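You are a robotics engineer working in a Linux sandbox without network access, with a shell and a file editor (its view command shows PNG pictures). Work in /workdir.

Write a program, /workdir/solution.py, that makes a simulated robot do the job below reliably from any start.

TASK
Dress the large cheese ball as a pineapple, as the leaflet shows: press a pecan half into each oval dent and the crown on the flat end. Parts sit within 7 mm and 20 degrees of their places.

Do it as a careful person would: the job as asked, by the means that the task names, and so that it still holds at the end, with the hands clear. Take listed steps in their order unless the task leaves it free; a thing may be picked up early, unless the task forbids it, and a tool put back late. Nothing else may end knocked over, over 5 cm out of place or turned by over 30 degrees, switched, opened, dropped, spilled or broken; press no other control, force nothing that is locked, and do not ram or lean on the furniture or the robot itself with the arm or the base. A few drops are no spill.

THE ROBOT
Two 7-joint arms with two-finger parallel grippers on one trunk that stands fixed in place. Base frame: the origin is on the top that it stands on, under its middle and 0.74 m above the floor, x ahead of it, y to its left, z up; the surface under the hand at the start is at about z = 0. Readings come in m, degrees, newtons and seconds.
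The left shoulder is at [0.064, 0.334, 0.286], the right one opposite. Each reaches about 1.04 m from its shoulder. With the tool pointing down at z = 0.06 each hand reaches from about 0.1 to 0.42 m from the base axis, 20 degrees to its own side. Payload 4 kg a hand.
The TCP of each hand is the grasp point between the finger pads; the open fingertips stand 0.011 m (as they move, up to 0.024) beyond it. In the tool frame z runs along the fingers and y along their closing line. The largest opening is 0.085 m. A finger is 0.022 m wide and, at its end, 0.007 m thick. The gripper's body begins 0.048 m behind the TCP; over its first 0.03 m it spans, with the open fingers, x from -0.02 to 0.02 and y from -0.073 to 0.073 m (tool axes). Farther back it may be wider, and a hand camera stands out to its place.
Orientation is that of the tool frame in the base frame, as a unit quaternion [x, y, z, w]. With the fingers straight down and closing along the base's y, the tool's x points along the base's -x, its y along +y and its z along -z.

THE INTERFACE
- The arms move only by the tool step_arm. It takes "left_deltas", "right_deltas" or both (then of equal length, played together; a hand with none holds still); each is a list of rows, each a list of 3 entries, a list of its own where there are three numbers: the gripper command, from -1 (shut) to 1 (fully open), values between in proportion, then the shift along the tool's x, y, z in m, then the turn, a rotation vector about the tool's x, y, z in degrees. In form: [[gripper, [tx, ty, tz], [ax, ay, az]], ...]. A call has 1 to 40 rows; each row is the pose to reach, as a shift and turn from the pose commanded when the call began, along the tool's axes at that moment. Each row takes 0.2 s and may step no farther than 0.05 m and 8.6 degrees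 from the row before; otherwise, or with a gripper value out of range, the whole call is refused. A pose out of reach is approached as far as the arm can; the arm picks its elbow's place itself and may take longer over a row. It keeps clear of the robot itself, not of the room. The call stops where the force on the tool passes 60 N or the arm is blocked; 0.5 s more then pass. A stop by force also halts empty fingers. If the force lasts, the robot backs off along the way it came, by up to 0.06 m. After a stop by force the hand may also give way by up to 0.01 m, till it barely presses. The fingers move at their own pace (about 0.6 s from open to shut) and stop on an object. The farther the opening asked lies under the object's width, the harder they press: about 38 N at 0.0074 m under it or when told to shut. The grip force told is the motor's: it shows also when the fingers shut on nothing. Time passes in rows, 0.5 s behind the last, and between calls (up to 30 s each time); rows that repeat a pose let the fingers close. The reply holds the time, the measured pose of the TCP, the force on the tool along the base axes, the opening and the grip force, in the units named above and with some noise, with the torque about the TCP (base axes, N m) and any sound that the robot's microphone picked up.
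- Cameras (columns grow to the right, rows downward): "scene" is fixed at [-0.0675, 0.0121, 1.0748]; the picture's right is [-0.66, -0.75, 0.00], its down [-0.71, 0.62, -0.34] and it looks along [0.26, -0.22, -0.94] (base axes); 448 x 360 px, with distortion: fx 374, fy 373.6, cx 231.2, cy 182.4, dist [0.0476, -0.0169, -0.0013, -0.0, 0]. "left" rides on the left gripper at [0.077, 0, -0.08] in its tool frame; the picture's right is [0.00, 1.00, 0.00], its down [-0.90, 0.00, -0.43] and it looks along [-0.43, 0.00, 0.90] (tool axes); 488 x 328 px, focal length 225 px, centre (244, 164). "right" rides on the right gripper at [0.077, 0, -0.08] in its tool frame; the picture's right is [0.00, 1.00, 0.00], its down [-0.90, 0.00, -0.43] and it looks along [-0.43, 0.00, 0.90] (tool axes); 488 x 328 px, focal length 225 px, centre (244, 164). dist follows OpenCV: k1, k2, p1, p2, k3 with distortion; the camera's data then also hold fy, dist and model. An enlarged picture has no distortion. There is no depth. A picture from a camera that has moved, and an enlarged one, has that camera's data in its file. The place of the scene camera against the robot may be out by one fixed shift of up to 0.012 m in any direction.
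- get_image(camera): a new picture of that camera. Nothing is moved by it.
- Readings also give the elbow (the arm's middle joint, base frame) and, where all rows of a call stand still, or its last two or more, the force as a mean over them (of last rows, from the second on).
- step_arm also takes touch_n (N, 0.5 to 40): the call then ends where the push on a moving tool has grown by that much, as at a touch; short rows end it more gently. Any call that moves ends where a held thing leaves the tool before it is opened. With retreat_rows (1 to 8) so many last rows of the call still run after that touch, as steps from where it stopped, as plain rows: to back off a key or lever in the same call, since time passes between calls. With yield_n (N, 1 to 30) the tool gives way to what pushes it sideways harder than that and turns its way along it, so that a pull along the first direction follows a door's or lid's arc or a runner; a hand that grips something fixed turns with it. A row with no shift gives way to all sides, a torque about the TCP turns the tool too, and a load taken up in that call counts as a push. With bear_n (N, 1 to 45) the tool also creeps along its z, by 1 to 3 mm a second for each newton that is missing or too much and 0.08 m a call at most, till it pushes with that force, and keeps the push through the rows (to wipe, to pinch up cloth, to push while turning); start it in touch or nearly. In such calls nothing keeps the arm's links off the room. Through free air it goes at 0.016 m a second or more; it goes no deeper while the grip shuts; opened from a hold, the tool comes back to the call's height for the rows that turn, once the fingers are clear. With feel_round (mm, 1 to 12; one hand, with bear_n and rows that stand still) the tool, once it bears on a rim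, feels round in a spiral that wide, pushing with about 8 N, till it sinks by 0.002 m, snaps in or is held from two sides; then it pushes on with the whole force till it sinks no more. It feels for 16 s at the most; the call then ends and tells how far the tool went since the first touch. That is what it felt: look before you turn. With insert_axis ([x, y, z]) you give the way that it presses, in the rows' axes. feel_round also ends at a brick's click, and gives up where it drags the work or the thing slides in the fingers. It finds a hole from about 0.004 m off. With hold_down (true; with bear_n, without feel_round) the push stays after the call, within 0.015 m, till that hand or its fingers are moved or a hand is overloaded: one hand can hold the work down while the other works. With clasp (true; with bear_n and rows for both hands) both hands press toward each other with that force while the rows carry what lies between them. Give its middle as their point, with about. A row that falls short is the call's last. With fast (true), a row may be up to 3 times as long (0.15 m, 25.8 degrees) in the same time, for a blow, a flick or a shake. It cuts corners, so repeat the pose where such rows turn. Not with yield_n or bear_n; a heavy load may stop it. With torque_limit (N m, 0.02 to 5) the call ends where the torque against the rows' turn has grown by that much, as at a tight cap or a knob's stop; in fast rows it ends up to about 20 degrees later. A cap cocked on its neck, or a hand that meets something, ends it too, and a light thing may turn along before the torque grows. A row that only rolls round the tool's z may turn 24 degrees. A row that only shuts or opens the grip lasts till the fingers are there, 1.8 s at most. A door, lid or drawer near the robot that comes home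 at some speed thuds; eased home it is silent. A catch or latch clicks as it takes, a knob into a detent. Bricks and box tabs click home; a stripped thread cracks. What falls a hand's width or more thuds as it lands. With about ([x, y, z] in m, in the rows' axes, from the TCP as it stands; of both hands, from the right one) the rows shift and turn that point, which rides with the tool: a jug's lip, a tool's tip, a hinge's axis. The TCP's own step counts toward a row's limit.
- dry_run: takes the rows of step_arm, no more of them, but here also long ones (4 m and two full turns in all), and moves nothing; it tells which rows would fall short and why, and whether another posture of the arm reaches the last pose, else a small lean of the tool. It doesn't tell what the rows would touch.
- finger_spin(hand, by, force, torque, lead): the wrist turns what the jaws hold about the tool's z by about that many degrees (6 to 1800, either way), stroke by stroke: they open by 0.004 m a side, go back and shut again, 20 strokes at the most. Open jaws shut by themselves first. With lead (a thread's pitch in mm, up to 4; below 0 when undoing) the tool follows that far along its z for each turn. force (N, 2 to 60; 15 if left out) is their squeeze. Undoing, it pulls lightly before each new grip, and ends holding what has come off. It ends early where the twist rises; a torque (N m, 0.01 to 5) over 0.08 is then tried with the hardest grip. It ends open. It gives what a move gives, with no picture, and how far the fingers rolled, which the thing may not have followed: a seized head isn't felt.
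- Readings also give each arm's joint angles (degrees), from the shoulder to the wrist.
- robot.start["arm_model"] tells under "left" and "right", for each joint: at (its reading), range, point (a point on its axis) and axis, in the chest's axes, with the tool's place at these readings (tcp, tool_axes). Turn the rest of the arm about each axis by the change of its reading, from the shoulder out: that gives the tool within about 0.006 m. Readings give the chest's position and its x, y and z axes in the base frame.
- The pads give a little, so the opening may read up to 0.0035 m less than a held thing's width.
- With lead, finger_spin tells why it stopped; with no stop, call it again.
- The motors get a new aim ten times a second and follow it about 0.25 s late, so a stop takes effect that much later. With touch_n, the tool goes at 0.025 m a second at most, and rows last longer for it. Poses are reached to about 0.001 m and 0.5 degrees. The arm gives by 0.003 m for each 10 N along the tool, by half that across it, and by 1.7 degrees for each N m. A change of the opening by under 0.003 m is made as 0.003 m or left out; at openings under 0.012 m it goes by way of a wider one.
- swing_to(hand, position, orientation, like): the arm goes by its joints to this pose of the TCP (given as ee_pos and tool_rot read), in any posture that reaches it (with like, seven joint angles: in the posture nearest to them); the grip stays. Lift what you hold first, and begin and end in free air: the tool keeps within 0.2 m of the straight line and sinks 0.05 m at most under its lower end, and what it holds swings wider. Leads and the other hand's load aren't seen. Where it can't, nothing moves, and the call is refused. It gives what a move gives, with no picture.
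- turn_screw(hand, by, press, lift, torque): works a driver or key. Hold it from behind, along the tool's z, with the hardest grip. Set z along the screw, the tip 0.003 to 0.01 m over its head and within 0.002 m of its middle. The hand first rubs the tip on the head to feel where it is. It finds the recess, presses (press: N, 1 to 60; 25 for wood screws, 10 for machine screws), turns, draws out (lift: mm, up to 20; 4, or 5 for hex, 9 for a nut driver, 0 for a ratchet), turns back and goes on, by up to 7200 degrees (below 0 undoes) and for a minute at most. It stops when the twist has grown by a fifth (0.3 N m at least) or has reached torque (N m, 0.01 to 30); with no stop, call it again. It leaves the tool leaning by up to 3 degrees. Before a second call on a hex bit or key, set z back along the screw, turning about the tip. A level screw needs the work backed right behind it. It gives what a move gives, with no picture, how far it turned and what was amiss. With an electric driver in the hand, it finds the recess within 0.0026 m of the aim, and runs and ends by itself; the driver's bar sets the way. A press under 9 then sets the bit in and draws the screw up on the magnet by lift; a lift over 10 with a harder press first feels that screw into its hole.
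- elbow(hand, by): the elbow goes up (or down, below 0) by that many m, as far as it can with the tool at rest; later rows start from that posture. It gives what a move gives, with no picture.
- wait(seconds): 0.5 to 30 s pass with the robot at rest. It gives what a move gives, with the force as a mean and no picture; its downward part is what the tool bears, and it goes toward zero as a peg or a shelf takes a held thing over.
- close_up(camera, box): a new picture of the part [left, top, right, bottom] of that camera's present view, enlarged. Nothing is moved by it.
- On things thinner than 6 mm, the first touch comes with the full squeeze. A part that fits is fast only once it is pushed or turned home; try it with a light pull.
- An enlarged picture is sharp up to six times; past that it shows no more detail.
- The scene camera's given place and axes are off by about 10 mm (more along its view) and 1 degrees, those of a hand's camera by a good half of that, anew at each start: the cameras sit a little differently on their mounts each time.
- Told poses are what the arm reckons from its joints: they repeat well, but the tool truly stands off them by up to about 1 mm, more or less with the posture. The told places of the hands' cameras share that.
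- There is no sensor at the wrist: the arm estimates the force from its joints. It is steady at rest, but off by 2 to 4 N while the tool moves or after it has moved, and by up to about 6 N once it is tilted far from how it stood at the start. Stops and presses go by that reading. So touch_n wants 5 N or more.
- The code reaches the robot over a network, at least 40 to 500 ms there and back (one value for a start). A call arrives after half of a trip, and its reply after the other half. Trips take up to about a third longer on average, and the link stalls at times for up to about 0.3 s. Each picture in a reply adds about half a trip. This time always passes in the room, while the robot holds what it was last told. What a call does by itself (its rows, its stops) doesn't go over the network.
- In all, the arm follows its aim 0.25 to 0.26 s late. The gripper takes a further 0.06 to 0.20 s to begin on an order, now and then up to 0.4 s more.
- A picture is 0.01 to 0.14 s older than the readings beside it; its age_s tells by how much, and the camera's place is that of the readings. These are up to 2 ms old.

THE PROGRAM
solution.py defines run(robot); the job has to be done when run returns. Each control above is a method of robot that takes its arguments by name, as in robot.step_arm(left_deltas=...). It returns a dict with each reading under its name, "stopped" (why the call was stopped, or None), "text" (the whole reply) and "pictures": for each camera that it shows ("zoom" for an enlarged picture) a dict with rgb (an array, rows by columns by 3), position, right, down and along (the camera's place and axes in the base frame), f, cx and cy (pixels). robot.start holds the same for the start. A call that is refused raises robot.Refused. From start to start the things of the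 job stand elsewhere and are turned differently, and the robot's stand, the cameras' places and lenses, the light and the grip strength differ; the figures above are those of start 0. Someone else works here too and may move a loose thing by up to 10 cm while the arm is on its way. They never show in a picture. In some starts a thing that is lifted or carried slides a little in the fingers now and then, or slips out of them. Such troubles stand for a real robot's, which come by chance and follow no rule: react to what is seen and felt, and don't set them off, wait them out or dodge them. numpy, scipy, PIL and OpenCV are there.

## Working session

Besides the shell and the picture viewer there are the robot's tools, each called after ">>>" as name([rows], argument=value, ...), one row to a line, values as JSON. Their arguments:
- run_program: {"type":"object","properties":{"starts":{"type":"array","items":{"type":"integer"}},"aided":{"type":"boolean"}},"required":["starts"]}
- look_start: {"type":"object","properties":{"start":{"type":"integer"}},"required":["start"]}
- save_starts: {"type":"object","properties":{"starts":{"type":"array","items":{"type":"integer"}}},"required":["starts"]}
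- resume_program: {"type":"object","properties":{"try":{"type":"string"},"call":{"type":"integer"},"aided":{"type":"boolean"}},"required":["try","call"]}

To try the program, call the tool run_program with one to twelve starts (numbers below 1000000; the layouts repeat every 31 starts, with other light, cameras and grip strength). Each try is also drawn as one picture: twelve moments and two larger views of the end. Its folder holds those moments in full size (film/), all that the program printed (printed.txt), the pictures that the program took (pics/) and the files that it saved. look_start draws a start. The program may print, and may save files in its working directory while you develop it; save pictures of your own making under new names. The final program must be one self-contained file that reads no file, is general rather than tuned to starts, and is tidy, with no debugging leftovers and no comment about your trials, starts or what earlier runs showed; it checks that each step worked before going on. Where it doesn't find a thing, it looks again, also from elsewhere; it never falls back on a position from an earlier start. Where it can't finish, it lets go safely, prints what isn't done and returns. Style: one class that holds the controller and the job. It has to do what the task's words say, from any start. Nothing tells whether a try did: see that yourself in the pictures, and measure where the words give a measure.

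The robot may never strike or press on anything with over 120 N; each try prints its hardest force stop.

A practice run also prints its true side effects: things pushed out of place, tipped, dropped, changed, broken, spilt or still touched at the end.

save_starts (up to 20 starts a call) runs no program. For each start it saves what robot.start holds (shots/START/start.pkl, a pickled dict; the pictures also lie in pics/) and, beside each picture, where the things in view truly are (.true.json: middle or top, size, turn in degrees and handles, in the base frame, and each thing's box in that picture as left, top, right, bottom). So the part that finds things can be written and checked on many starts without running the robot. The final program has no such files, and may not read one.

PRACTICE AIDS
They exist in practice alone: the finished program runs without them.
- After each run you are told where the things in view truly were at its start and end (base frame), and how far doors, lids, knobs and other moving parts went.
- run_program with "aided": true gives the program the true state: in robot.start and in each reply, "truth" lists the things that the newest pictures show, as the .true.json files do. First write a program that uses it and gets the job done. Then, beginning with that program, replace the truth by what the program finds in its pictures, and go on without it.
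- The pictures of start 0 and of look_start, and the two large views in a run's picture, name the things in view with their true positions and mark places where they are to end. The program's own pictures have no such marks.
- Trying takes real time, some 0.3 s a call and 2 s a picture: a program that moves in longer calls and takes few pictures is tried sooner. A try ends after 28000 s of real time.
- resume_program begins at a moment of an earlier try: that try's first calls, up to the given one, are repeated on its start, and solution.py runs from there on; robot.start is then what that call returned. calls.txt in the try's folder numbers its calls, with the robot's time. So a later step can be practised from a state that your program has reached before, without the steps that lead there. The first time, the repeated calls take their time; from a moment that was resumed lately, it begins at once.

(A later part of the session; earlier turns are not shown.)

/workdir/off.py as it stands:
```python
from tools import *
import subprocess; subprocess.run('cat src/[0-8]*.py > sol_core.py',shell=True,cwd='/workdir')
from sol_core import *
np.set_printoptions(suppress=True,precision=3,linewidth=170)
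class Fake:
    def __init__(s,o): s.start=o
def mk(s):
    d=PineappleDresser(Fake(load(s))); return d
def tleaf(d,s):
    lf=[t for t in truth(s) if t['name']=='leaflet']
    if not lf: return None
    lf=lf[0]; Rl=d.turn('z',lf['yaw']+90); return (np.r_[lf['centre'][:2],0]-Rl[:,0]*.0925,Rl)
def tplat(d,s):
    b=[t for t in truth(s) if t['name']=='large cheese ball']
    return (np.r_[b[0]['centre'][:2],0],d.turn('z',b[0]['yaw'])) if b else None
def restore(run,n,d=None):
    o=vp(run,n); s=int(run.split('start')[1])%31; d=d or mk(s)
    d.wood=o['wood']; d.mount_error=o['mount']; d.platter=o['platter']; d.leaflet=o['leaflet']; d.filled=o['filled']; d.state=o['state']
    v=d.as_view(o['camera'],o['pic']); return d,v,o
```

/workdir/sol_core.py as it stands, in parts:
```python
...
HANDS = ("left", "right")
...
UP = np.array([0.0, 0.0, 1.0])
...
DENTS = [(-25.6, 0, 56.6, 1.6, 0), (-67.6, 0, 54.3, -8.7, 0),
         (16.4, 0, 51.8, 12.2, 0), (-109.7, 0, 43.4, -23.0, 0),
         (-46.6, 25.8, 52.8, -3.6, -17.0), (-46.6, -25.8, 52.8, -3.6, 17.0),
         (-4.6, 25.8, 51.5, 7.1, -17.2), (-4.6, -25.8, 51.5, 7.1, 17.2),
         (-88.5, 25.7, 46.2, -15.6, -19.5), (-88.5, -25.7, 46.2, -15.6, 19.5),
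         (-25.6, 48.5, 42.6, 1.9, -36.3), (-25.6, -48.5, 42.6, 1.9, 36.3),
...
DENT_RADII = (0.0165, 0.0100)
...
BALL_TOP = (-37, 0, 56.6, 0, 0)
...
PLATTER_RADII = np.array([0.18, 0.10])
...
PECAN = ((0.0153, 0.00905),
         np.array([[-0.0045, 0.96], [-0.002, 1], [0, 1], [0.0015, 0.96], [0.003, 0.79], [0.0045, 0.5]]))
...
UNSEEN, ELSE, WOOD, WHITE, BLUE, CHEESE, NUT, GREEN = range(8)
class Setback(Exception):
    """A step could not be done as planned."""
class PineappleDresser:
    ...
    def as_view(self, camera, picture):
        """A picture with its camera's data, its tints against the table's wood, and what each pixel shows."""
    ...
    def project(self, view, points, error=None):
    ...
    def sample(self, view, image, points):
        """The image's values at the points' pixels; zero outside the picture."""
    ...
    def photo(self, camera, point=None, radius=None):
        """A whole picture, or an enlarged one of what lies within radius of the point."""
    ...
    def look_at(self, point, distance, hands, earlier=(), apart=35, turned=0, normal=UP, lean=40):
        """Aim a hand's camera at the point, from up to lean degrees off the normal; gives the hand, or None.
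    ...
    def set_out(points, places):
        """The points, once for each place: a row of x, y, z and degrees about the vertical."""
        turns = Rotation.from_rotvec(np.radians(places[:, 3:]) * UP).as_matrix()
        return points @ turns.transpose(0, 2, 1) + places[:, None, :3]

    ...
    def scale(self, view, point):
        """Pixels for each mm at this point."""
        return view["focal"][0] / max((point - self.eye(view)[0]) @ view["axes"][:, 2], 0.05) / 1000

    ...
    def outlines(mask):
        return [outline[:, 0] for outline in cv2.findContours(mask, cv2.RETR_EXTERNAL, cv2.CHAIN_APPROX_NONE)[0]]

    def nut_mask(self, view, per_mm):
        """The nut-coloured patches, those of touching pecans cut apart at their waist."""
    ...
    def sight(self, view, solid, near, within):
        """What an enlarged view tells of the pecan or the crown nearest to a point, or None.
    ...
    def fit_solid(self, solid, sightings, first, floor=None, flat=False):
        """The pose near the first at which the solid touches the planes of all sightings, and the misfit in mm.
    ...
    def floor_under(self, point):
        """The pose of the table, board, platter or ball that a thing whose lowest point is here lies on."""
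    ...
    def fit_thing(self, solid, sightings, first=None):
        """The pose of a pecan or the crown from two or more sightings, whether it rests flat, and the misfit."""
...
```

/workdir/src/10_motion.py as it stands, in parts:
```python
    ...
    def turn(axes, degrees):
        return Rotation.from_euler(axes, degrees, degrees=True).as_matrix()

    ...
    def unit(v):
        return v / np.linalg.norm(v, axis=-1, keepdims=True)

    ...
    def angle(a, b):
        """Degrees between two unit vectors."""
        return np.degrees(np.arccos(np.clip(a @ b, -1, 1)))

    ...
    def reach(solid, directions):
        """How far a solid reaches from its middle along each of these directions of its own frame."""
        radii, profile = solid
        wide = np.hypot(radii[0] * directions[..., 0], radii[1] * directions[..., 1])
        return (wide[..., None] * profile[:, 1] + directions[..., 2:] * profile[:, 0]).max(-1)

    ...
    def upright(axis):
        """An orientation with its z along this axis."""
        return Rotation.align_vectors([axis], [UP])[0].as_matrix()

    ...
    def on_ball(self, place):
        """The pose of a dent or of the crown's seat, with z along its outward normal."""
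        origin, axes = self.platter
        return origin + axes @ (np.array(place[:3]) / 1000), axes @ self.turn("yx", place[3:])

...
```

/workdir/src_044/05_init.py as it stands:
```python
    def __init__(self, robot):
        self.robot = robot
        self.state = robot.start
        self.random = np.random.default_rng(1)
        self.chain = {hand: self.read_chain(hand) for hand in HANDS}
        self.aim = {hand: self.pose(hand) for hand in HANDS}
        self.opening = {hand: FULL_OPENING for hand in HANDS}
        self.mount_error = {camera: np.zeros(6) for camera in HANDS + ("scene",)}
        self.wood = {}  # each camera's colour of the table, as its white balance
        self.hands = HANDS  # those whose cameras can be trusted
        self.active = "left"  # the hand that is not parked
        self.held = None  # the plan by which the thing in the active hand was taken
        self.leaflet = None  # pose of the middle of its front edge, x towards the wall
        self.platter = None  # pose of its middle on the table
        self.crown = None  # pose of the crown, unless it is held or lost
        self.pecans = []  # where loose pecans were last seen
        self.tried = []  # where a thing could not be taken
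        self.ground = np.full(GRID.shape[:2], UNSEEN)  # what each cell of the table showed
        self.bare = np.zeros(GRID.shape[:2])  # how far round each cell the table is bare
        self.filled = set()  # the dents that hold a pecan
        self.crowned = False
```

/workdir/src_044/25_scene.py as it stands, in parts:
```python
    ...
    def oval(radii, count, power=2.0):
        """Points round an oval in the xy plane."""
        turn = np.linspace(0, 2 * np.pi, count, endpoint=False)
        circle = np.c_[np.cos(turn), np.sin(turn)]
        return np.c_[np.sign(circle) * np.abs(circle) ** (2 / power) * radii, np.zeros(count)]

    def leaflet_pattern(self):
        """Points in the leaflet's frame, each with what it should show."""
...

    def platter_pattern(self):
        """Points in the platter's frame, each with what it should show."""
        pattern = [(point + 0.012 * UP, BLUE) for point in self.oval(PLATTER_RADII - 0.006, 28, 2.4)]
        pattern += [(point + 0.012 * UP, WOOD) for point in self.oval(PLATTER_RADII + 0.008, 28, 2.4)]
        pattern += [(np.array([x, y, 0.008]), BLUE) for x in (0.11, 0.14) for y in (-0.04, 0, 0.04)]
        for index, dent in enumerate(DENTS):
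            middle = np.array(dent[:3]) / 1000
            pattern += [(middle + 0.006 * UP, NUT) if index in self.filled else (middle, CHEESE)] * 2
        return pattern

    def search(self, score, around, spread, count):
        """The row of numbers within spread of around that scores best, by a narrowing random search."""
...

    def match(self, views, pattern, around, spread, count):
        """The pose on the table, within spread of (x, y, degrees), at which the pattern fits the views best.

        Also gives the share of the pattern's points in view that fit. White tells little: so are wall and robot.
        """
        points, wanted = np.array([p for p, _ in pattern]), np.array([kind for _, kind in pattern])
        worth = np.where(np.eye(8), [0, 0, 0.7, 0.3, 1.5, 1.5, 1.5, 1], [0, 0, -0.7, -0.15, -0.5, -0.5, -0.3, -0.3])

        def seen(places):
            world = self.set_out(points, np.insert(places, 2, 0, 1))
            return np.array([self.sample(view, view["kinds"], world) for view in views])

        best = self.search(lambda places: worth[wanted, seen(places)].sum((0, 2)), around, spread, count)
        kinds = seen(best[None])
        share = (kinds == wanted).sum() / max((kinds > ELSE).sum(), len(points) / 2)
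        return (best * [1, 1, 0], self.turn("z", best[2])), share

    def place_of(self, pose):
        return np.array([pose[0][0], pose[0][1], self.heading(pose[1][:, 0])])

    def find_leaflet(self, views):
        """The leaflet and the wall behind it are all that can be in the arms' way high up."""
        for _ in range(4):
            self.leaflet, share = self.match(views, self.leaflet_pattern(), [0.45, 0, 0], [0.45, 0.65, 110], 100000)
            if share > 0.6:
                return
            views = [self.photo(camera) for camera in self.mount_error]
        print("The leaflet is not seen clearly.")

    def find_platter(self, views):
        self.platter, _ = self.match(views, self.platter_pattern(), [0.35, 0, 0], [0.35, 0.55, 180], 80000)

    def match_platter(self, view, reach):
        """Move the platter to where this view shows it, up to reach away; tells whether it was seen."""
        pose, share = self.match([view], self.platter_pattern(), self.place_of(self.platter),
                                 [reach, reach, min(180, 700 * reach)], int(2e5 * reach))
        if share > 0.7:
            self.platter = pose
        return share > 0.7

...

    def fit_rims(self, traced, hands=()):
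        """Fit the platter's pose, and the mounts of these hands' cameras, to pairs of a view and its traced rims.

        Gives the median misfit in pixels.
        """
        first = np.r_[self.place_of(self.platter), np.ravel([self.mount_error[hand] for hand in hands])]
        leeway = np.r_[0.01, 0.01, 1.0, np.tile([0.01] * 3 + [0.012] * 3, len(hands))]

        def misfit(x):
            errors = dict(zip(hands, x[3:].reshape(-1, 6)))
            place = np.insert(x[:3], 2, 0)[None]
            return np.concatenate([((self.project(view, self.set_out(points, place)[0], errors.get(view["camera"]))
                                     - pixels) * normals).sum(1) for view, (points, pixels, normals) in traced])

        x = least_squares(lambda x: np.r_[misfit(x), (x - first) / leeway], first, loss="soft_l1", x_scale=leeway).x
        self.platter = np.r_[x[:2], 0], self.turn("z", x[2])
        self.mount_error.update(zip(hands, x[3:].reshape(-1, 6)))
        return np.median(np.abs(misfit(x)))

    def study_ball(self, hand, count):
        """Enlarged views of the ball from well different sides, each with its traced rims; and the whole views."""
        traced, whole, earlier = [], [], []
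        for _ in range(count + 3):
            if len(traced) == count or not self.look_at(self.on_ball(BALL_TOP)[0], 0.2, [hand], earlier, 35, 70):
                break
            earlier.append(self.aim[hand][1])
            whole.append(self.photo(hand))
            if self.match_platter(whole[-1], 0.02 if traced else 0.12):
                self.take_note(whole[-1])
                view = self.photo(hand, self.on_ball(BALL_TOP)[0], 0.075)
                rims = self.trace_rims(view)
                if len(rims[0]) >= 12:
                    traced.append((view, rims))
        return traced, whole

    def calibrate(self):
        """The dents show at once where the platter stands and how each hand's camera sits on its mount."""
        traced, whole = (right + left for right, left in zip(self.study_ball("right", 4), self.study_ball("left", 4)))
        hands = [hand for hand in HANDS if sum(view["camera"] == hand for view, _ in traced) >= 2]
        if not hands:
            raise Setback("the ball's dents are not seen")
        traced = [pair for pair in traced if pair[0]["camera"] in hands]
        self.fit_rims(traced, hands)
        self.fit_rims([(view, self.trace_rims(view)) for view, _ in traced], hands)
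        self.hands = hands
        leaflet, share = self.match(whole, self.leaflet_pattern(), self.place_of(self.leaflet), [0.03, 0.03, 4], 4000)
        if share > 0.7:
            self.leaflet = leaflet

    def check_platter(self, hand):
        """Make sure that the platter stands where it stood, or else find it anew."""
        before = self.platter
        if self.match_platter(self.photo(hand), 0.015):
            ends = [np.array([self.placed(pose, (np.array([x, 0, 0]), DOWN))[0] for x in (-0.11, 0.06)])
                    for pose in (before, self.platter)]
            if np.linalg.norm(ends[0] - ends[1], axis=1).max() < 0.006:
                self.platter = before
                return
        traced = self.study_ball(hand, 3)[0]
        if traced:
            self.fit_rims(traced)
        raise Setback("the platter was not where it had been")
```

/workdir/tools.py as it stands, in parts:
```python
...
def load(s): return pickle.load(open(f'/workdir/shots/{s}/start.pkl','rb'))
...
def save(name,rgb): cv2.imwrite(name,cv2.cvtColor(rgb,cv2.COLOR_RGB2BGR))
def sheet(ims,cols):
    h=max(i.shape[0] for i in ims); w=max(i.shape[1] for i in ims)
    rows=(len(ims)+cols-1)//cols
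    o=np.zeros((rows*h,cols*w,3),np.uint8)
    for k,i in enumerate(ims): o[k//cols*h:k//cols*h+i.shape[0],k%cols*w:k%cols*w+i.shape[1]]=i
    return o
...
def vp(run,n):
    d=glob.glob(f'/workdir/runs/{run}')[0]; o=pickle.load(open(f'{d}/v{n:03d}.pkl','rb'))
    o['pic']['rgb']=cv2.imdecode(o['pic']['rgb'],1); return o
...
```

```bash
cd /workdir; python3 - <<'E'
p='src/25_scene.py'; s=open(p).read()
s=s.replace('''        pattern = [(point + 0.012 * UP, BLUE) for point in self.oval(PLATTER_RADII - 0.006, 28, 2.4)]
        pattern += [(point + 0.012 * UP, WOOD) for point in self.oval(PLATTER_RADII + 0.008, 28, 2.4)]
        pattern += [(np.array([x, y, 0.008]), BLUE) for x in (0.11, 0.14) for y in (-0.04, 0, 0.04)]
        for index, dent in enumerate(DENTS):
            middle = np.array(dent[:3]) / 1000
            pattern += [(middle + 0.006 * UP, NUT) if index in self.filled else (middle, CHEESE)] * 2
        return pattern
''','''        pattern = [(point + [0.002, 0, 0.013], WOOD if margin > 0 else BLUE) for margin in (-0.008, -0.003, 0.003, 0.009)
                   for point in self.oval(PLATTER_RADII + margin, 26, 2.4)]
        pattern += [(np.array([x, y, 0.008]), BLUE) for x in (0.09, 0.12) for y in (-0.04, 0, 0.04)]
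        for index, dent in enumerate(DENTS):
            height, kind = (0.005, NUT) if index in self.filled else (0, CHEESE)
            points = [[-0.009, 0, height], [0.009, 0, height]] @ self.turn("yx", dent[3:]).T
            pattern += [(point + np.array(dent[:3]) / 1000, kind) for point in points]
        return pattern
''')
s=s.replace('''    def match(self, views, pattern, around, spread, count):
        """The pose on the table, within spread of (x, y, degrees), at which the pattern fits the views best.

        Also gives the share of the pattern's points in view that fit. White tells little: so are wall and robot.
        """''','''    def match(self, views, pattern, around, spread, count):
        """The pose on the table, within spread of (x, y, degrees), at which the pattern fits the views best.

        Also gives the share of the pattern's points in view that fit there, and the share at the middle of the search.
        White tells little, since wall and robot are white too.
        """''')
s=s.replace('''        kinds = seen(best[None])
        share = (kinds == wanted).sum() / max((kinds > ELSE).sum(), len(points) / 2)
        return (best * [1, 1, 0], self.turn("z", best[2])), share
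''','''        kinds = seen(np.array([best, around]))
        shares = (kinds == wanted).sum((0, 2)) / np.maximum((kinds > ELSE).sum((0, 2)), len(points) / 3)
        return (best * [1, 1, 0], self.turn("z", best[2])), *shares
''')
s=s.replace('''            self.leaflet, share = self.match(views, self.leaflet_pattern(), [0.45, 0, 0], [0.45, 0.65, 110], 100000)''',
'''            self.leaflet, share, _ = self.match(views, self.leaflet_pattern(), [0.45, 0, 0], [0.45, 0.65, 110], 100000)''')
s=s.replace('''        self.platter, _ = self.match(views, self.platter_pattern(), [0.35, 0, 0], [0.35, 0.55, 180], 80000)''',
'''        self.platter = self.match(views, self.platter_pattern(), [0.35, 0, 0], [0.35, 0.55, 180], 80000)[0]''')
open(p,'w').write(s)
E
cat > t.py <<'E'
from off import *
rng=np.random.default_rng(0); out=[]
for run,ns in (('044_start1',range(17,500)),('044_start0',range(17,600)),('044_start2',range(17,380)),('044_start7',range(17,390))):
    d=None; L=open(f'runs/{run}/printed.txt').read()
    for n in ns:
        try: o=vp(run,n)
        except FileNotFoundError: continue
        if o['point'] is not None or o['camera']=='scene': continue
        if f'p{n}]    match' not in L: continue
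        d,v,o=restore(run,n,d)
        b=[t for t in o['truth'] or [] if t['name']=='large cheese ball']
        if not b: continue
        tp=np.r_[b[0]['centre'][:2],b[0]['yaw']]; me=d.place_of(d.platter)
        if np.linalg.norm(tp[:2]-me[:2])>.002 or abs(tp[2]-me[2])>1: continue
        row=[int(run.split('start')[1]),n,len(d.filled)]
        pose,a,b=d.match([v],d.platter_pattern(),me,[.015,.015,10],3000); e=d.place_of(pose)-me
        row+=[*(e[:2]@d.platter[1][:2,:2]*1e3),e[2],a,b]
        for sh in ([.006,0],[.012,0],[.025,0],[0,.006],[0,.012]):
            off=np.r_[d.platter[1][:2,:2]@sh*rng.choice([-1,1]),0]
            pose,a,b=d.match([v],d.platter_pattern(),me+off,[.015,.015,10],3000); row+=[a-b,b]
        out.append(row)
out=np.array(out); np.save('v/chk.npy',out); print(len(out))
print('err',np.percentile(np.abs(out[:,3:6]),[50,90,100],axis=0)); print('best',np.percentile(out[:,6],[0,5,50]),'present',np.percentile(out[:,7],[0,5,50]),'gain',np.percentile(out[:,6]-out[:,7],[50,90,100]))
for k in range(5): print(k,'gain',np.percentile(out[:,8+2*k],[0,5,25,50]),'share',np.percentile(out[:,9+2*k],[50,75,95,100]))
print(out[np.argsort(out[:,7])[:8],:8])
E
time python3 t.py
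```

```text
111
err [[1.494 0.829 0.748]
 [3.707 2.407 2.452]
 [6.201 4.238 3.453]]
best [0.517 0.669 0.757] present [0.435 0.568 0.724] gain [0.044 0.094 0.139]
0 gain [-0.004  0.035  0.066  0.101] share [0.674 0.717 0.815 0.861]
1 gain [0.04  0.088 0.137 0.163] share [0.61  0.652 0.709 0.792]
2 gain [0.092 0.11  0.165 0.204] share [0.532 0.568 0.667 0.716]
3 gain [0.039 0.091 0.131 0.152] share [0.613 0.651 0.749 0.812]
4 gain [0.198 0.226 0.273 0.317] share [0.457 0.497 0.578 0.628]
[[  2.    319.      9.      0.689   2.909   3.067   0.557   0.435]
 [  2.    276.      9.      1.398   3.258   3.453   0.588   0.455]
 [  2.    364.      9.      6.145   2.089   0.036   0.517   0.456]
 [  1.    321.     10.      0.271   1.105  -3.06    0.631   0.517]
 [  1.    304.     10.      2.19   -2.583  -1.86    0.614   0.549]
 [  1.    334.     11.     -1.756   4.238   3.407   0.674   0.567]
 [  1.    346.     11.      0.164   1.387  -1.691   0.707   0.57 ]
 [  1.    358.     11.     -1.406   2.915   2.771   0.682   0.588]]
real	0m41.689s
user	0m36.292s
sys	0m5.069s
```

```bash
cd /workdir; cat > t.py <<'E'
from off import *
rng=np.random.default_rng(0); out=[]
def wrong(d,v,place,m):
    pts=lambda k:d.set_out(d.oval(PLATTER_RADII+k,90,2.4)+[.002,0,.013],np.insert(place,2,0)[None])[0]
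    i,o=d.sample(v,v['kinds'],pts(-m)),d.sample(v,v['kinds'],pts(m+.0005))
    return ((i==WOOD)|(o==BLUE)).sum(),((i==BLUE)&(o==WOOD)).sum()
for run,ns in (('044_start1',range(17,500)),('044_start0',range(17,600)),('044_start2',range(17,380)),('044_start7',range(17,390))):
    d=None; L=open(f'runs/{run}/printed.txt').read()
    for n in ns:
        if f'p{n}]    match' not in L: continue
        d,v,o=restore(run,n,d)
        b=[t for t in o['truth'] or [] if t['name']=='large cheese ball']
        if not b: continue
        tp=np.r_[b[0]['centre'][:2],b[0]['yaw']]; me=d.place_of(d.platter)
        if np.linalg.norm(tp[:2]-me[:2])>.002 or abs(tp[2]-me[2])>1: continue
        row=[int(run.split('start')[1]),n,len(d.filled)]
        for sh in ([0,0],[.008,0],[.012,0],[.025,0],[0,.008],[0,.012]):
            row+=wrong(d,v,me+np.r_[d.platter[1][:2,:2]@sh*rng.choice([-1,1]),0],.005)
        out.append(row)
out=np.array(out); print(len(out))
for k in range(6): print(k,'wrong',np.percentile(out[:,3+2*k],[0,5,25,50,90,100]),'right',np.percentile(out[:,4+2*k],[0,5,50]))
print(out[np.argsort(-out[:,3])[:8],:5])
E
time python3 t.py
```

```text
111
0 wrong [0. 0. 0. 0. 2. 7.] right [16. 21. 39.]
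1 wrong [ 0.  0.  2.  6. 16. 33.] right [12.  15.5 30. ]
2 wrong [ 1.   3.5  7.  11.  27.  43. ] right [ 9. 14. 26.]
3 wrong [10. 12. 18. 22. 37. 49.] right [ 3. 10. 16.]
4 wrong [ 9.  17.  25.5 32.  40.  47. ] right [0. 0. 5.]
5 wrong [22.  27.  34.5 39.  51.  59. ] right [0. 0. 3.]
[[  0 581   3   7  46]
 [  0 229   0   7  42]
 [  7 179   2   6  57]
 [  7 190   2   6  56]
 [  1 321  10   5  20]
 [  7 254   2   5  59]
 [  1 304  10   5  21]
 [  7 227   2   4  57]]
real	0m4.072s
user	0m3.266s
sys	0m0.475s
```

```bash
cd /workdir; python3 - <<'E'
p='src/25_scene.py'; s=open(p).read()
s=s.replace('''        Also gives the share of the pattern's points in view that fit there, and the share at the middle of the search.
        White tells little, since wall and robot are white too.
''','''        Also gives the share of the pattern's points in view that fit. White tells little: so are wall and robot.
''')
s=s.replace('''        kinds = seen(np.array([best, around]))
        shares = (kinds == wanted).sum((0, 2)) / np.maximum((kinds > ELSE).sum((0, 2)), len(points) / 3)
        return (best * [1, 1, 0], self.turn("z", best[2])), *shares
''','''        kinds = seen(best[None])
        share = (kinds == wanted).sum() / max((kinds > ELSE).sum(), len(points) / 2)
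        return (best * [1, 1, 0], self.turn("z", best[2])), share
''')
s=s.replace("self.leaflet, share, _ = self.match","self.leaflet, share = self.match")
s=s.replace('''        pattern = [(point + [0.002, 0, 0.013], WOOD if margin > 0 else BLUE) for margin in (-0.008, -0.003, 0.003, 0.009)
                   for point in self.oval(PLATTER_RADII + margin, 26, 2.4)]
''','''        pattern = [(point, WOOD if margin > 0 else BLUE) for margin in (-0.008, -0.003, 0.003, 0.009)
                   for point in self.platter_outline(margin, 26)]
''')
s=s.replace('''    def platter_pattern(self):''','''    def platter_outline(self, margin, count):
        return self.oval(PLATTER_RADII + margin, count, 2.4) + [0.002, 0, 0.013]

    def platter_pattern(self):''')
a=s.index('    def match_platter'); b=s.index('    def fit_rims')
s=s[:a]+'''    def platter_stands(self, view):
        """Whether a whole view shows the platter's outline where it is thought to be."""
        inner, outer = (self.sample(view, view["kinds"], self.platter_outline(margin, 90) @ self.platter[1].T
                                    + self.platter[0]) for margin in (-0.006, 0.006))
        return ((inner == WOOD) | (outer == BLUE)).sum() < 5 and ((inner == BLUE) & (outer == WOOD)).sum() > 8

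    def match_platter(self, view, reach):
        """Move the platter to where this view shows it, up to reach away; tells whether it was seen."""
        if self.calibrated and self.platter_stands(view):
            return True
        pose, share = self.match([view], self.platter_pattern(), self.place_of(self.platter),
                                 [reach, reach, min(180, 700 * reach)], int(2e5 * reach))
        if share > 0.55:
            self.platter = pose
        return share > 0.55

    def trace_rims(self, view):
        """Find the thin dark rims of the empty dents, and the outlines of seated pecans, in an enlarged view.

        Gives points on the rims in the platter's frame, their pixels and the rims' normals in the picture.
        """
        eye, rims = self.eye(view)[0], []
        for index, dent in enumerate(DENTS):
            middle, axes = self.on_ball(dent)
            if self.unit(eye - middle) @ axes[:, 2] > 0.5:
                rim = self.oval(PECAN[0], 24) + 0.0045 * UP if index in self.filled else self.oval(DENT_RADII, 24)
                rims.append(rim @ self.turn("yx", dent[3:]).T + np.array(dent[:3]) / 1000)
        if not rims:
            return np.empty((0, 3)), np.empty((0, 2)), np.empty((0, 2))
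        rims = np.array(rims)
        per_mm = self.scale(view, self.on_ball(BALL_TOP)[0])
        shade = view["light"] + view["blue"]
        dark = cv2.GaussianBlur(shade, (0, 0), 1.5 * per_mm) - cv2.GaussianBlur(shade, (0, 0), 0.3 * per_mm)
        size = 2 * int(1.5 * per_mm) + 1
        dark[cv2.erode((view["kinds"] == CHEESE).astype(np.uint8), np.ones((size, size))) == 0] = 0
        if self.filled:
            nuts = cv2.GaussianBlur(self.nut_mask(view, per_mm).astype(np.float32), (0, 0), 0.6 * per_mm)
            dark += 0.24 * nuts * (1 - nuts)
        wide = cv2.GaussianBlur(np.clip(dark, 0, 0.06), (0, 0), 0.8 * per_mm)
        few = rims[:, ::2].reshape(-1, 3)
        place = self.search(lambda places: self.sample(view, wide, self.set_out(few, places)).sum(1),
                            np.insert(self.place_of(self.platter), 2, 0),
                            [0.009, 0.009, 0.001 if self.calibrated else 0.012, 5], 4000)
        pixels = self.project(view, self.set_out(rims.reshape(-1, 3), place[None])[0]).reshape(len(rims), -1, 2)
        normals = self.unit(np.roll(pixels, -1, 1) - np.roll(pixels, 1, 1))[..., ::-1] * [1, -1]
        steps = np.linspace(-1.6, 1.6, 41) * per_mm
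        across = pixels[..., None, :] + normals[..., None, :] * steps[:, None]
        depth = map_coordinates(dark, [across[..., 1], across[..., 0]], order=1)
        found = (depth.max(-1) > 0.015) & (np.abs(depth.argmax(-1) - 20) < 19)
        found &= (found.mean(1) > 0.45)[:, None]
        return rims[found], (pixels + normals * steps[depth.argmax(-1)][..., None])[found], normals[found]

'''+s[b:]
a=s.index('    def calibrate(self)')
s=s[:a]+'''    def calibrate(self):
        """The dents show at once where the platter stands and how each hand's camera sits on its mount."""
        traced, whole = (right + left for right, left in zip(self.study_ball("right", 4), self.study_ball("left", 4)))
        hands = [hand for hand in HANDS if sum(view["camera"] == hand for view, _ in traced) >= 2]
        if not hands:
            self.find_platter([self.photo(camera) for camera in self.mount_error])
            raise Setback("the ball's dents are not seen")
        traced = [pair for pair in traced if pair[0]["camera"] in hands]
        self.fit_rims(traced, hands)
        self.hands, self.calibrated = hands, True
        self.fit_rims([(view, self.trace_rims(view)) for view, _ in traced], hands)
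        leaflet, share = self.match(whole, self.leaflet_pattern(), self.place_of(self.leaflet), [0.03, 0.03, 4], 4000)
        if share > 0.7:
            self.leaflet = leaflet

    def locate_platter(self):
        """Measure the platter's pose anew, but keep the old one where the two agree."""
        before, traced = self.platter, []
        for hand in sorted(self.hands, key=lambda hand: hand != self.active):
            if len(traced) < 2 and (hand == self.active or not self.held):
                traced += self.study_ball(hand, 3)[0]
        if len(traced) < 2 or self.fit_rims(traced) > 2.5:
            return
        ends = np.array([[-0.11, 0, 0], [0.06, 0, 0]])
        shift = ends @ (self.platter[1] - before[1]).T + self.platter[0] - before[0]
        if np.linalg.norm(shift, axis=1).max() < 0.0025:
            self.platter = before
'''
s=s.replace('''        traced, whole, earlier = [], [], []
        for _ in range(count + 3):
            if len(traced) == count or not self.look_at(self.on_ball(BALL_TOP)[0], 0.2, [hand], earlier, 35, 70):
                break
''','''        traced, whole, earlier, turned = [], [], [], 0 if self.calibrated else 70
        for _ in range(count + 3):
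            if len(traced) == count or not self.look_at(self.on_ball(BALL_TOP)[0], 0.2, [hand], earlier, 35, turned):
                break
''')
open(p,'w').write(s)
p='src/05_init.py'; s=open(p).read()
s=s.replace('''        self.hands = HANDS ''','''        self.calibrated = False
        self.hands = HANDS ''')
open(p,'w').write(s)
E
cat > t.py <<'E'
from off import *
import re
# global search
for s in range(31):
    d=mk(s); views=[d.as_view(c,p) for c,p in d.robot.start['pictures'].items()]; d.find_platter(views); t=tplat(d,s)
    e=d.place_of(d.platter)-d.place_of(t); print(s,(e[:2]*1e3).round(),round((e[2]+180)%360-180),end=' | ')
print()
# relocation replays
rng=np.random.default_rng(0)
for run,top in (('044_start1',500),('044_start0',700),('044_start2',380),('044_start7',390)):
    L=open(f'runs/{run}/printed.txt').read().split('\n'); d=None; grp=[]
    for l in L:
        m=re.match(r'\[\d+ c\d+ p(\d+)\]\s+(\w+)',l)
        if not m: continue
        n=int(m[1])
        if n>top: break
        if m[2]=='match': grp.append(n)
        elif m[2]=='fit' and n>20:
            traced=[]; d,v,o=restore(run,grp[0],d); d.calibrated=True; true=d.place_of(d.platter); b=[t for t in o['truth'] if t['name']=='large cheese ball']
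            if b and np.linalg.norm(true[:2]-b[0]['centre'][:2])<.002:
                mv=rng.uniform(-1,1,3)*[.06,.06,20]*rng.choice([0,1]); pl=(d.platter[0]+np.r_[mv[:2],0],d.turn('z',true[2]+mv[2]))
                for k in grp[1:]:
                    _,w,_=restore(run,k,d); d.platter=pl
                    if d.match_platter(w,.02 if traced else .12):
                        pl=d.platter; _,z,o=restore(run,k+1,d); d.platter=pl
                        if o['point'] is None: continue
                        r=d.trace_rims(z)
                        if len(r[0])>=12: traced.append((z,r))
                m=d.fit_rims(traced) if traced else -1
                print(run,n,len(d.filled),'moved' if mv.any() else 'still',[len(r[0]) for _,r in traced],round(m,2),((d.place_of(d.platter)-true)*[1e3,1e3,1]).round(1))
            grp=[]
        elif m[2] in('press','==='): grp=[]
E
time python3 t.py
```

```text
0 [0. 4.] 2 | 1 [-3. -2.] 0 | 2 [6. 1.] -1 | 3 [-12.   3.] -2 | 4 [-0. -6.] -2 | 5 [25. -0.] 2 | 6 [-1.  6.] -1 | 7 [-22.  -6.] 15 | 8 [-4.  7.] 3 | 9 [-16.   7.] 1 | 10 [-5. -2.] -1 | 11 [-1.  7.] 2 | 12 [3. 5.] 0 | 13 [  6. -24.] 2 | 14 [-1.  7.] 1 | 15 [ 6. -0.] -1 | 16 [9. 1.] -2 | 17 [-2. 19.] 1 | 18 [ 3. -4.] 0 | 19 [16. -9.] 1 | 20 [ 0. -2.] 0 | 21 [-4. -5.] 0 | 22 [-3.  1.] 2 | 23 [4. 3.] -1 | 24 [1. 0.] -1 | 25 [ 4. 12.] 2 | 26 [-10.  12.] 0 | 27 [-4.  4.] 1 | 28 [-2. 16.] 2 | 29 [-3. 47.] 1 | 30 [-0.  5.] -2 | 
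044_start1 35 1 still [180, 102, 118] 0.44 [-0. -0.  0.]
044_start1 46 1 still [177, 102, 121] 0.56 [ 0.2 -0.3  0.1]
044_start1 58 1 still [151, 159, 68] 0.65 [ 0.   0.4 -0.2]
044_start1 73 1 moved [97, 51, 115] 0.77 [-0.7 -0.  -0.1]
044_start1 100 2 still [149, 83, 64] 0.73 [-0.   0.5 -0.1]
044_start1 153 6 moved [203, 142, 143] 0.87 [-0.2 -0.2  0.1]
044_start1 164 6 still [205, 139, 138] 0.91 [-0.2  0.  -0. ]
044_start1 180 6 moved [221, 159, 139, 92, 126] 1.22 [-0.   0.2 -0.1]
044_start1 191 6 moved [206, 140, 152] 0.92 [-0.9 -0.1  0.2]
044_start1 260 8 still [197, 147, 154, 128] 1.3 [-0.8  0.7  0.2]
044_start1 316 10 still [281, 162, 138, 172, 195, 197] 1.23 [-1.4  0.  -0.8]
044_start1 340 11 moved [290, 136, 170] 1.07 [ 0.8 -0.4  0.3]
044_start1 352 11 still [291, 142, 178] 1.06 [-0.5 -0.2  0. ]
044_start1 364 11 moved [290, 145, 191] 1.11 [-0.2 -0.3  0.1]
044_start1 381 11 moved [293, 147, 197] 1.18 [-0.2 -0.2 -0.2]
044_start1 393 11 moved [291, 142, 183] 1.17 [-0.3 -0.   0.1]
044_start1 402 11 moved [229, 249] 1.06 [-1.   0.6  0. ]
044_start1 427 11 still [228, 247] 0.99 [-1.1  0.3 -0.3]
044_start0 53 0 moved [89, 101, 73] 0.64 [-0.2 -1.2 -0.4]
044_start0 68 0 still [84, 98, 54] 0.85 [0.9 0.4 0.7]
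044_start0 80 0 still [89, 112, 73] 0.64 [-0.8 -0.1 -0.4]
044_start0 92 0 moved [67, 125, 52] 0.72 [0.7 0.2 0.6]
044_start0 103 0 moved [102, 114, 48] 0.52 [-0.6 -0.  -0.7]
044_start0 115 0 moved [64, 129, 54] 0.67 [0.8 0.4 0.6]
044_start0 128 0 moved [91, 26, 60] 0.41 [-0.9 -0.2 -0.8]
044_start0 142 0 moved [101, 110, 40, 37] 0.58 [ 0.3 -0.   0.1]
044_start0 155 0 still [137, 52, 124] 0.48 [0.4 0.3 0.2]
044_start0 175 0 moved [123, 107, 103] 0.44 [ 0.2 -0.1 -0. ]
044_start0 199 0 still [115, 166, 82] 0.73 [-1.  -0.3  0.1]
044_start0 211 0 still [138, 82, 123] 0.52 [ 0.3 -0.6 -0.1]
044_start0 223 0 moved [113, 28] 0.48 [-0.1  1.9 -0.1]
044_start0 235 0 still [90, 44, 62] 0.7 [ 0.5 -0.4 -0.3]
044_start0 257 0 still [104, 29, 62, 81] 0.74 [ 0.3 -0.4  0. ]
044_start0 275 0 moved [116, 108, 72] 0.72 [-0.6  0.4 -0. ]
044_start0 408 1 moved [134, 143, 101] 0.52 [0.7 0.1 0.4]
044_start0 419 1 moved [137, 101, 103] 0.59 [ 0.3 -0.4  0. ]
044_start0 460 2 moved [108, 89, 95] 0.49 [-0.2  0.3  0.2]
044_start0 471 2 still [131, 117, 112] 0.51 [-0.2 -0.2  0. ]
044_start0 483 2 still [129, 98, 74] 0.62 [ 0.2 -0.  -0.3]
044_start0 499 2 moved [127, 122, 114] 0.83 [-0.2  0.1 -0. ]
044_start0 516 2 moved [119, 106, 84] 0.59 [ 0.4 -0.2 -0.1]
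044_start0 528 2 still [153, 99, 118] 0.5 [-0.5  0.  -0. ]
044_start0 542 2 still [120, 56] 0.58 [-0.3  0.  -0.1]
044_start0 558 2 still [125, 69, 66] 0.56 [ 0.2 -0.1  0.1]
044_start0 587 3 moved [68, 75, 143] 0.88 [-0.9  0.4 -0.4]
044_start0 597 3 still [119, 99] 1.0 [-0.8 -0.1 -0.2]
044_start2 69 4 moved [303, 153, 162] 0.51 [-0.1  0.4  0.2]
044_start2 92 5 moved [243, 165, 118] 0.73 [ 0.4  0.4 -0. ]
044_start2 111 6 moved [281, 181, 191] 0.85 [-0.3  0.  -0.1]
044_start2 179 9 moved [267, 154, 135] 1.15 [0.1 0.1 0.1]
044_start2 191 9 moved [268, 143, 154] 1.0 [ 0.6 -0.2  0.3]
044_start2 212 9 moved [269, 108, 145, 163] 1.36 [0.2 0.  0.3]
044_start2 225 9 moved [272, 108, 150, 165] 1.26 [0.8 0.4 0.4]
044_start2 238 9 still [273, 123, 144, 164] 1.34 [0.4 0.3 0.4]
044_start2 251 9 moved [269, 103, 153, 160] 1.35 [ 0.6 -0.1  0.3]
044_start2 262 9 moved [207, 244, 158] 1.04 [0.4 0.6 0.3]
044_start2 284 9 moved [261, 161, 128, 166] 1.15 [0.6 0.  0.3]
044_start2 327 9 moved [249, 144, 134, 164] 1.2 [0.5 0.2 0.3]
044_start2 374 9 moved [254, 139, 151, 148, 141] 1.19 [0.5 0.  0.3]
044_start7 41 0 moved [147, 56, 101] 0.37 [ 0.1  0.1 -0. ]
044_start7 59 1 moved [189, 139, 91] 0.52 [-0.3 -0.5 -0.2]
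044_start7 79 2 moved [183, 90, 109, 124] 0.53 [0.2 0.7 0.2]
044_start7 96 2 moved [176, 110] 0.52 [-0.6 -0.1 -0.2]
044_start7 111 2 moved [150, 79, 114] 0.67 [0.4 0.1 0. ]
044_start7 124 2 still [176, 93] 0.47 [-0.7 -0.1 -0.2]
044_start7 140 2 still [146, 75, 95] 1.02 [0.9 0.1 0.3]
044_start7 151 2 still [144, 71, 94] 0.96 [-0.5  0.5  0.1]
044_start7 163 2 still [156, 76, 96] 1.0 [-0.1  0.   0.1]
044_start7 185 2 still [168, 173, 62] 0.67 [0.2 0.  0.1]
044_start7 196 2 moved [167, 176, 70] 0.59 [-0.  -0.1 -0. ]
044_start7 222 2 moved [175, 100, 133] 0.54 [-0.2 -0.9  0. ]
044_start7 233 2 still [170, 172, 74] 0.62 [ 0.2  0.6 -0.1]
044_start7 249 2 still [177, 119, 128] 0.54 [-0.3 -0.8  0.1]
044_start7 260 2 still [169, 175, 70] 0.61 [ 0.2  0.3 -0.1]
044_start7 271 2 moved [165, 90, 149] 0.57 [-0.  -0.5  0.2]
044_start7 283 2 moved [118, 157, 95] 0.86 [-0.3  0.3 -0.3]
044_start7 320 4 still [172, 119, 114, 100] 0.87 [-0.7  0.2 -0. ]
044_start7 331 4 still [191, 97, 130] 0.75 [-0.2 -0.2 -0.1]
044_start7 380 5 still [224, 152] 0.72 [ 0.7 -0.9 -0.3]
real	2m2.349s
user	1m46.072s
sys	0m14.705s
```

```bash
cd /workdir; cat > mkinsp.py <<'E'
from off import *
import re
out=[]
for run in ('044_start1','044_start0','044_start2','044_start7'):
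    L=open(f'runs/{run}/printed.txt').read().split('\n'); d=None; first=None; seen={}
    for l in L:
        m=re.match(r'\[\d+ c\d+ p(\d+)\]\s+(\S+)\s*(\S*)',l)
        if not m: continue
        n=int(m[1])
        if m[2]=='inspect': first=n if m[3]=='pecan' else None
        elif m[2]=='->' and first is not None:
            S=[]; p=np.array(re.search(r'-> \[([^\]]*)\]',l)[1].split(),float)
            key=tuple((p[:2]*200).round()); seen[key]=seen.get(key,0)+1
            if seen[key]>2 or p[2]>.03: continue
            for k in range(first+1,n+1):
                o=vp(run,k)
                if o['point'] is None: continue
                d,v,o=restore(run,k,d); sg=d.sight(v,PECAN,o['point'],(.4 if S else .6)*.036)
                if sg: S.append(sg)
            T=sorted([t for t in o['truth'] if t['name']=='pecan half'],key=lambda t:np.linalg.norm(t['centre']-p))
            if len(S)>1 and T and np.linalg.norm(T[0]['centre']-p)<.006 and (len(T)<2 or np.linalg.norm(T[1]['centre']-p)>.022):
                out.append((run,n,S,T[0],d.platter,d.leaflet))
pickle.dump(out,open('v/insp.pkl','wb')); print(len(out))
E
python3 mkinsp.py; cat > t.py <<'E'
from off import *
d=mk(0); rows=[]
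for run,n,S,t,d.platter,d.leaflet in pickle.load(open('v/insp.pkl','rb')):
    th=d.fit_thing(PECAN,S); p,R=th['pose']; fl=d.floor_under(p-d.reach(PECAN,-UP@R)*UP)
    if fl is None: print('nofloor',run,n,t['centre'],t['tilt'],p,d.angle(R[:,2],UP)); continue
    side=np.sign(R[2,2]); R0=d.upright(side*R[:,2]).T@R
    pf,mf=d.fit_solid(PECAN,S,(p,R0),fl,True); pl,ml=d.fit_solid(PECAN,S,(p,R),fl,False)
    rows.append((t['tilt'],th['flat'],d.angle(R[:,2],UP),mf,ml,len(S),n,np.linalg.norm(pf[0]-t['centre'])*1e3,p[2]*1e3,t['centre'][2]*1e3))
rows=np.array(rows); flat=(rows[:,0]<4)|(rows[:,0]>176)
print(flat.sum(),'flat; misjudged',(flat&(rows[:,1]==0)).sum()); print(rows[flat&(rows[:,1]==0)].round(2)); print('leaning'); print(rows[~flat].round(2))
print(np.percentile(rows[flat,3],[50,90,99,100]))
E
time python3 t.py
```

```text
372
nofloor 044_start1 241 [0.1, -0.6, 0.005] 0 [ 0.1   -0.6    0.004] 41.940033775177554
nofloor 044_start1 297 [0.46, 0.081, 0.005] 0 [0.461 0.082 0.004] 45.09022763712041
nofloor 044_start1 405 [0.18, -0.279, 0.005] 0 [ 0.181 -0.28   0.004] 38.84771744007569
nofloor 044_start1 606 [0.141, -0.12, 0.005] 0 [ 0.141 -0.123  0.004] 59.19458940380113
nofloor 044_start1 621 [0.061, -0.641, 0.004] 2 [ 0.061 -0.64   0.004] 26.66800567563127
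nofloor 044_start1 653 [0.141, -0.12, 0.005] 0 [ 0.14  -0.12   0.004] 47.7225461030495
nofloor 044_start1 679 [0.061, -0.199, 0.005] 0 [ 0.062 -0.2    0.005] 42.148859886336254
nofloor 044_start1 693 [0.22, -0.159, 0.005] 0 [ 0.219 -0.159  0.004] 49.53832430700539
nofloor 044_start1 780 [0.44, -0.003, 0.004] 3 [ 0.439 -0.002  0.004] 38.4791284477175
nofloor 044_start1 835 [0.139, -0.24, 0.005] 0 [ 0.139 -0.239  0.004] 48.21178565690536
nofloor 044_start1 953 [0.18, -0.64, 0.005] 0 [ 0.181 -0.64   0.004] 39.709239906975625
nofloor 044_start1 988 [0.28, -0.186, 0.019] 166 [ 0.28  -0.186  0.018] 171.19906634542292
nofloor 044_start1 1009 [0.5, 0.161, 0.005] 0 [0.501 0.159 0.005] 39.12904154683973
nofloor 044_start0 57 [0.46, 0.159, 0.005] 0 [0.461 0.16  0.004] 30.508454735739495
nofloor 044_start0 179 [0.54, -0.599, 0.005] 0 [ 0.539 -0.599  0.004] 51.531909530576314
nofloor 044_start0 239 [0.06, -0.201, 0.005] 0 [ 0.061 -0.202  0.005] 40.672211189870254
nofloor 044_start0 309 [0.179, -0.079, 0.005] 0 [ 0.179 -0.079  0.004] 42.806486883561156
nofloor 044_start0 340 [0.061, -0.601, 0.005] 0 [ 0.061 -0.601  0.005] 47.58972935483826
nofloor 044_start0 352 [0.54, -0.599, 0.005] 0 [ 0.539 -0.599  0.004] 53.76270063482494
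nofloor 044_start0 370 [0.141, -0.6, 0.005] 0 [ 0.14  -0.598  0.006] 51.07059681525817
nofloor 044_start0 379 [0.58, -0.679, 0.005] 0 [ 0.578 -0.68   0.004] 58.64375054574126
nofloor 044_start0 383 [0.58, -0.679, 0.005] 0 [ 0.581 -0.68   0.004] 47.80745306510952
nofloor 044_start0 387 [0.179, -0.079, 0.005] 0 [ 0.179 -0.078  0.004] 42.57132307534383
nofloor 044_start0 435 [0.46, 0.159, 0.005] 0 [0.462 0.159 0.004] 51.97610774094968
nofloor 044_start0 447 [0.218, -0.196, 0.005] 1 [ 0.217 -0.196  0.004] 46.23517799313422
nofloor 044_start0 503 [0.181, -0.68, 0.005] 1 [ 0.181 -0.68   0.004] 37.68675443788104
nofloor 044_start0 546 [0.579, 0.121, 0.005] 1 [0.58  0.121 0.004] 42.146441781395566
nofloor 044_start0 696 [0.46, 0.2, 0.005] 0 [0.461 0.201 0.005] 37.20584039675951
nofloor 044_start0 700 [0.46, 0.2, 0.005] 0 [0.458 0.201 0.004] 66.95756137097352
nofloor 044_start0 787 [0.14, -0.04, 0.005] 0 [ 0.141 -0.041  0.004] 53.50834373770262
nofloor 044_start0 791 [0.14, -0.04, 0.005] 0 [ 0.141 -0.041  0.003] 57.13140473093673
nofloor 044_start0 812 [0.219, -0.12, 0.005] 0 [ 0.22  -0.122  0.004] 30.157379099015934
nofloor 044_start0 998 [0.14, -0.08, 0.005] 0 [ 0.14  -0.081  0.004] 39.798662744950114
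nofloor 044_start0 1810 [0.219, -0.04, 0.005] 0 [ 0.221 -0.041  0.003] 63.66614803513408
nofloor 044_start0 1819 [0.061, -0.681, 0.005] 0 [ 0.062 -0.68   0.003] 55.46599110301539
nofloor 044_start0 1833 [0.071, -0.16, 0.005] 0 [ 0.07  -0.162  0.003] 45.84863438904566
nofloor 044_start0 1836 [0.071, -0.16, 0.005] 0 [ 0.07  -0.162  0.004] 43.027616871072645
nofloor 044_start0 1884 [0.18, -0.281, 0.005] 0 [ 0.179 -0.281  0.004] 29.65886142510411
nofloor 044_start0 2367 [0.289, -0.079, 0.005] 0 [ 0.289 -0.078  0.004] 43.826585985936234
nofloor 044_start0 3365 [0.46, -0.559, 0.005] 0 [ 0.46  -0.561  0.005] 36.40790292314469
nofloor 044_start0 3384 [0.46, -0.559, 0.005] 0 [ 0.458 -0.559  0.004] 43.89565886571989
nofloor 044_start7 344 [0.157, -0.011, 0.005] 0 [ 0.158 -0.011  0.004] 44.16167275580754
nofloor 044_start7 538 [0.06, 0.16, 0.005] 0 [0.06  0.16  0.003] 44.32577143310247
nofloor 044_start7 642 [0.18, -0.24, 0.005] 0 [ 0.18  -0.24   0.004] 44.775014661800526
nofloor 044_start7 868 [0.439, -0.085, 0.018] 167 [ 0.439 -0.085  0.018] 159.8135951488538
308 flat; misjudged 43
[[   0.      0.      6.95    0.27    0.18    2.     83.      0.83    5.53    5.  ]
 [   0.      0.      7.49    0.58    0.5     3.     88.      0.58    5.63    5.  ]
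 [   0.      0.      0.      0.42    0.42    3.    104.      0.85   12.41   13.  ]
 [   0.      0.      2.28    0.31    0.29    3.    368.      1.16    4.83    5.  ]
 [   2.      0.      0.      0.48    0.48    3.    566.      0.79    4.32    4.  ]
 [   0.      0.      0.      0.28    0.28    3.    657.      1.53    4.46    5.  ]
 [   0.      0.      0.6     0.36    0.35    3.    688.      1.36    4.54    5.  ]
 [   0.      0.      0.88    0.31    0.31    3.    933.      1.17    4.63    5.  ]
 [ 180.      0.    180.      0.65    0.65    3.    279.      1.24    3.77    5.  ]
 [   0.      0.      3.06    1.01    0.98    3.    290.      1.74    4.93    5.  ]
 [   0.      0.      3.29    0.47    0.45    3.    295.      2.19    4.97    5.  ]
 [   0.      0.      4.04    0.35    0.33    3.    304.      1.59    5.08    5.  ]
 [   0.      0.     11.18    0.53    0.39    3.    314.      0.81    6.09    5.  ]
 [   0.      0.      0.      0.43    0.43    3.    335.      1.75    4.4     5.  ]
 [   0.      0.      4.78    0.52    0.49    3.    365.      1.69    5.17    5.  ]
 [   0.      0.      5.98    0.53    0.48    3.    374.      0.29    5.4     5.  ]
 [   1.      0.      4.15    0.39    0.37    3.    487.      0.94    5.11    5.  ]
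 [   1.      0.      8.9     0.45    0.37    2.    561.      0.53    5.81    5.  ]
 [   0.      0.      8.81    0.43    0.32    3.    574.      0.8     5.79    5.  ]
 [ 180.      0.    180.      0.53    0.53    3.    652.      0.87    4.25    5.  ]
 [   0.      0.      4.14    0.53    0.52    3.    676.      0.94    5.02    5.  ]
 [   0.      0.      2.91    0.56    0.55    3.    681.      1.43    4.86    5.  ]
 [   0.      0.      4.8     0.56    0.53    3.    686.      1.01    5.14    5.  ]
 [   0.      0.      6.65    0.52    0.47    3.    691.      1.59    5.4     5.  ]
 [ 180.      0.    153.01    0.44    0.54    3.    960.      1.31    5.65    5.  ]
 [   0.      0.      0.87    0.31    0.31    3.   1084.      2.03    4.67    5.  ]
 [   0.      0.      4.97    0.54    0.52    3.   1805.      0.74    5.15    5.  ]
 [   0.      0.      2.62    0.47    0.42    3.   1814.      1.41    5.09    5.  ]
 [   0.      0.      5.11    0.36    0.31    3.   1889.      0.73    5.25    5.  ]
 [ 179.      0.     97.3     0.74    0.99    3.   1972.      2.87   11.47   13.  ]
 [   0.      0.      8.82    0.49    0.39    3.   2399.      1.19    5.76    5.  ]
 [ 179.      0.     98.36    0.83    0.89    3.   2721.      3.72   11.12   13.  ]
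 [   0.      0.      0.      0.46    0.46    3.    166.      0.83    4.38    5.  ]
 [   0.      0.      1.28    0.32    0.31    3.     86.      0.59   12.68   13.  ]
 [ 180.      0.    180.      0.28    0.28    3.    204.      1.09    4.43    5.  ]
 [ 180.      0.    180.      0.43    0.43    3.    209.      0.78    4.29    5.  ]
 [ 180.      0.    180.      0.46    0.46    3.    335.      1.25    4.37    5.  ]
 [   0.      0.      0.82    0.3     0.29    3.    546.      0.87    4.65    5.  ]
 [ 180.      0.    180.      0.37    0.37    3.    873.      1.18    4.16    5.  ]
 [ 180.      0.    180.      0.32    0.32    2.    997.      1.57    4.38    5.  ]
 [   0.      0.      4.25    0.42    0.41    3.   1046.      0.72    5.15    5.  ]
 [ 180.      0.     13.4     0.6     0.39    3.   1739.      1.56    6.45    5.  ]
 [ 180.      0.    180.      0.43    0.43    3.   1754.      1.23    3.81    5.  ]]
leaning
[[ 164.      0.    161.51    0.82    0.71    3.    757.      2.06   13.74   14.  ]
 [  40.      0.     33.58    0.93    0.35    3.     37.      2.35    8.71    9.  ]
 [ 150.      0.    154.24    0.7     0.57    3.    285.      2.88   14.07   15.  ]
 [ 164.      1.    179.9     0.47    0.36    2.    616.      1.44   12.66   14.  ]
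 [ 151.      1.    179.8     0.61    0.44    3.    621.      2.09   12.94   15.  ]
 [ 164.      0.    172.26    0.39    0.37    3.    626.      1.43   13.02   14.  ]
 [ 151.      0.    145.24    0.68    0.33    3.    639.      1.95   14.84   15.  ]
 [ 168.      1.    179.97    0.27    0.26    2.    715.      1.86   12.57   14.  ]
 [   7.      1.      0.27    0.49    0.3     2.    851.      1.66   12.83   13.  ]
 [ 160.      1.    179.86    0.45    0.31    2.   1988.      1.89   12.71   14.  ]
 [ 160.      0.    150.28    0.54    0.51    3.   2151.      1.34   14.06   14.  ]
 [ 163.      0.    164.2     0.42    0.34    3.   2419.      1.77   13.52   14.  ]
 [ 163.      0.    161.64    0.45    0.34    3.   2424.      1.73   13.7    14.  ]
 [ 158.      1.    179.91    0.36    0.29    2.   3396.      2.09   12.66   14.  ]
 [  45.      0.     37.97    0.7     0.34    3.    141.      1.44    8.87    9.  ]
 [  31.      0.     30.51    1.89    0.44    3.     29.      4.33   10.91   11.  ]
 [  90.      0.     94.36    1.25    0.57    3.    407.      4.29    8.67    9.  ]
 [  90.      0.     90.      1.44    0.34    3.   1120.      3.01    8.61    9.  ]
 [  90.      0.     91.57    1.19    0.35    3.   1199.      3.9     8.88    9.  ]]
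[0.3   0.472 0.738 1.008]
real	1m43.681s
user	1m43.781s
sys	0m0.039s
```

```bash
cd /workdir; cat > t.py <<'E'
from off import *
ims=[]
for run,n in (('044_start1',241),('044_start1',679),('044_start0',179),('044_start0',700),('044_start7',538),('044_start0',1739)):
    for k in (n-2,n-1,n):
        d,v,o=restore(run,k); im=o['pic']['rgb'].copy()
        if o['point'] is not None:
            m=d.nut_mask(v,d.scale(v,o['point'])); cv2.drawContours(im,[c[:,None] for c in d.outlines(m)],-1,(0,255,0),1)
            cv2.putText(im,'%d %.0f'%(k,d.angle(d.unit(d.eye(v)[0]-o['point']),UP)),(90,20),0,.6,(255,255,0),2)
        ims.append(im[:,80:408])
save('v/a.png',sheet(ims,6))
E
python3 t.py
```

```text
(no output)
```

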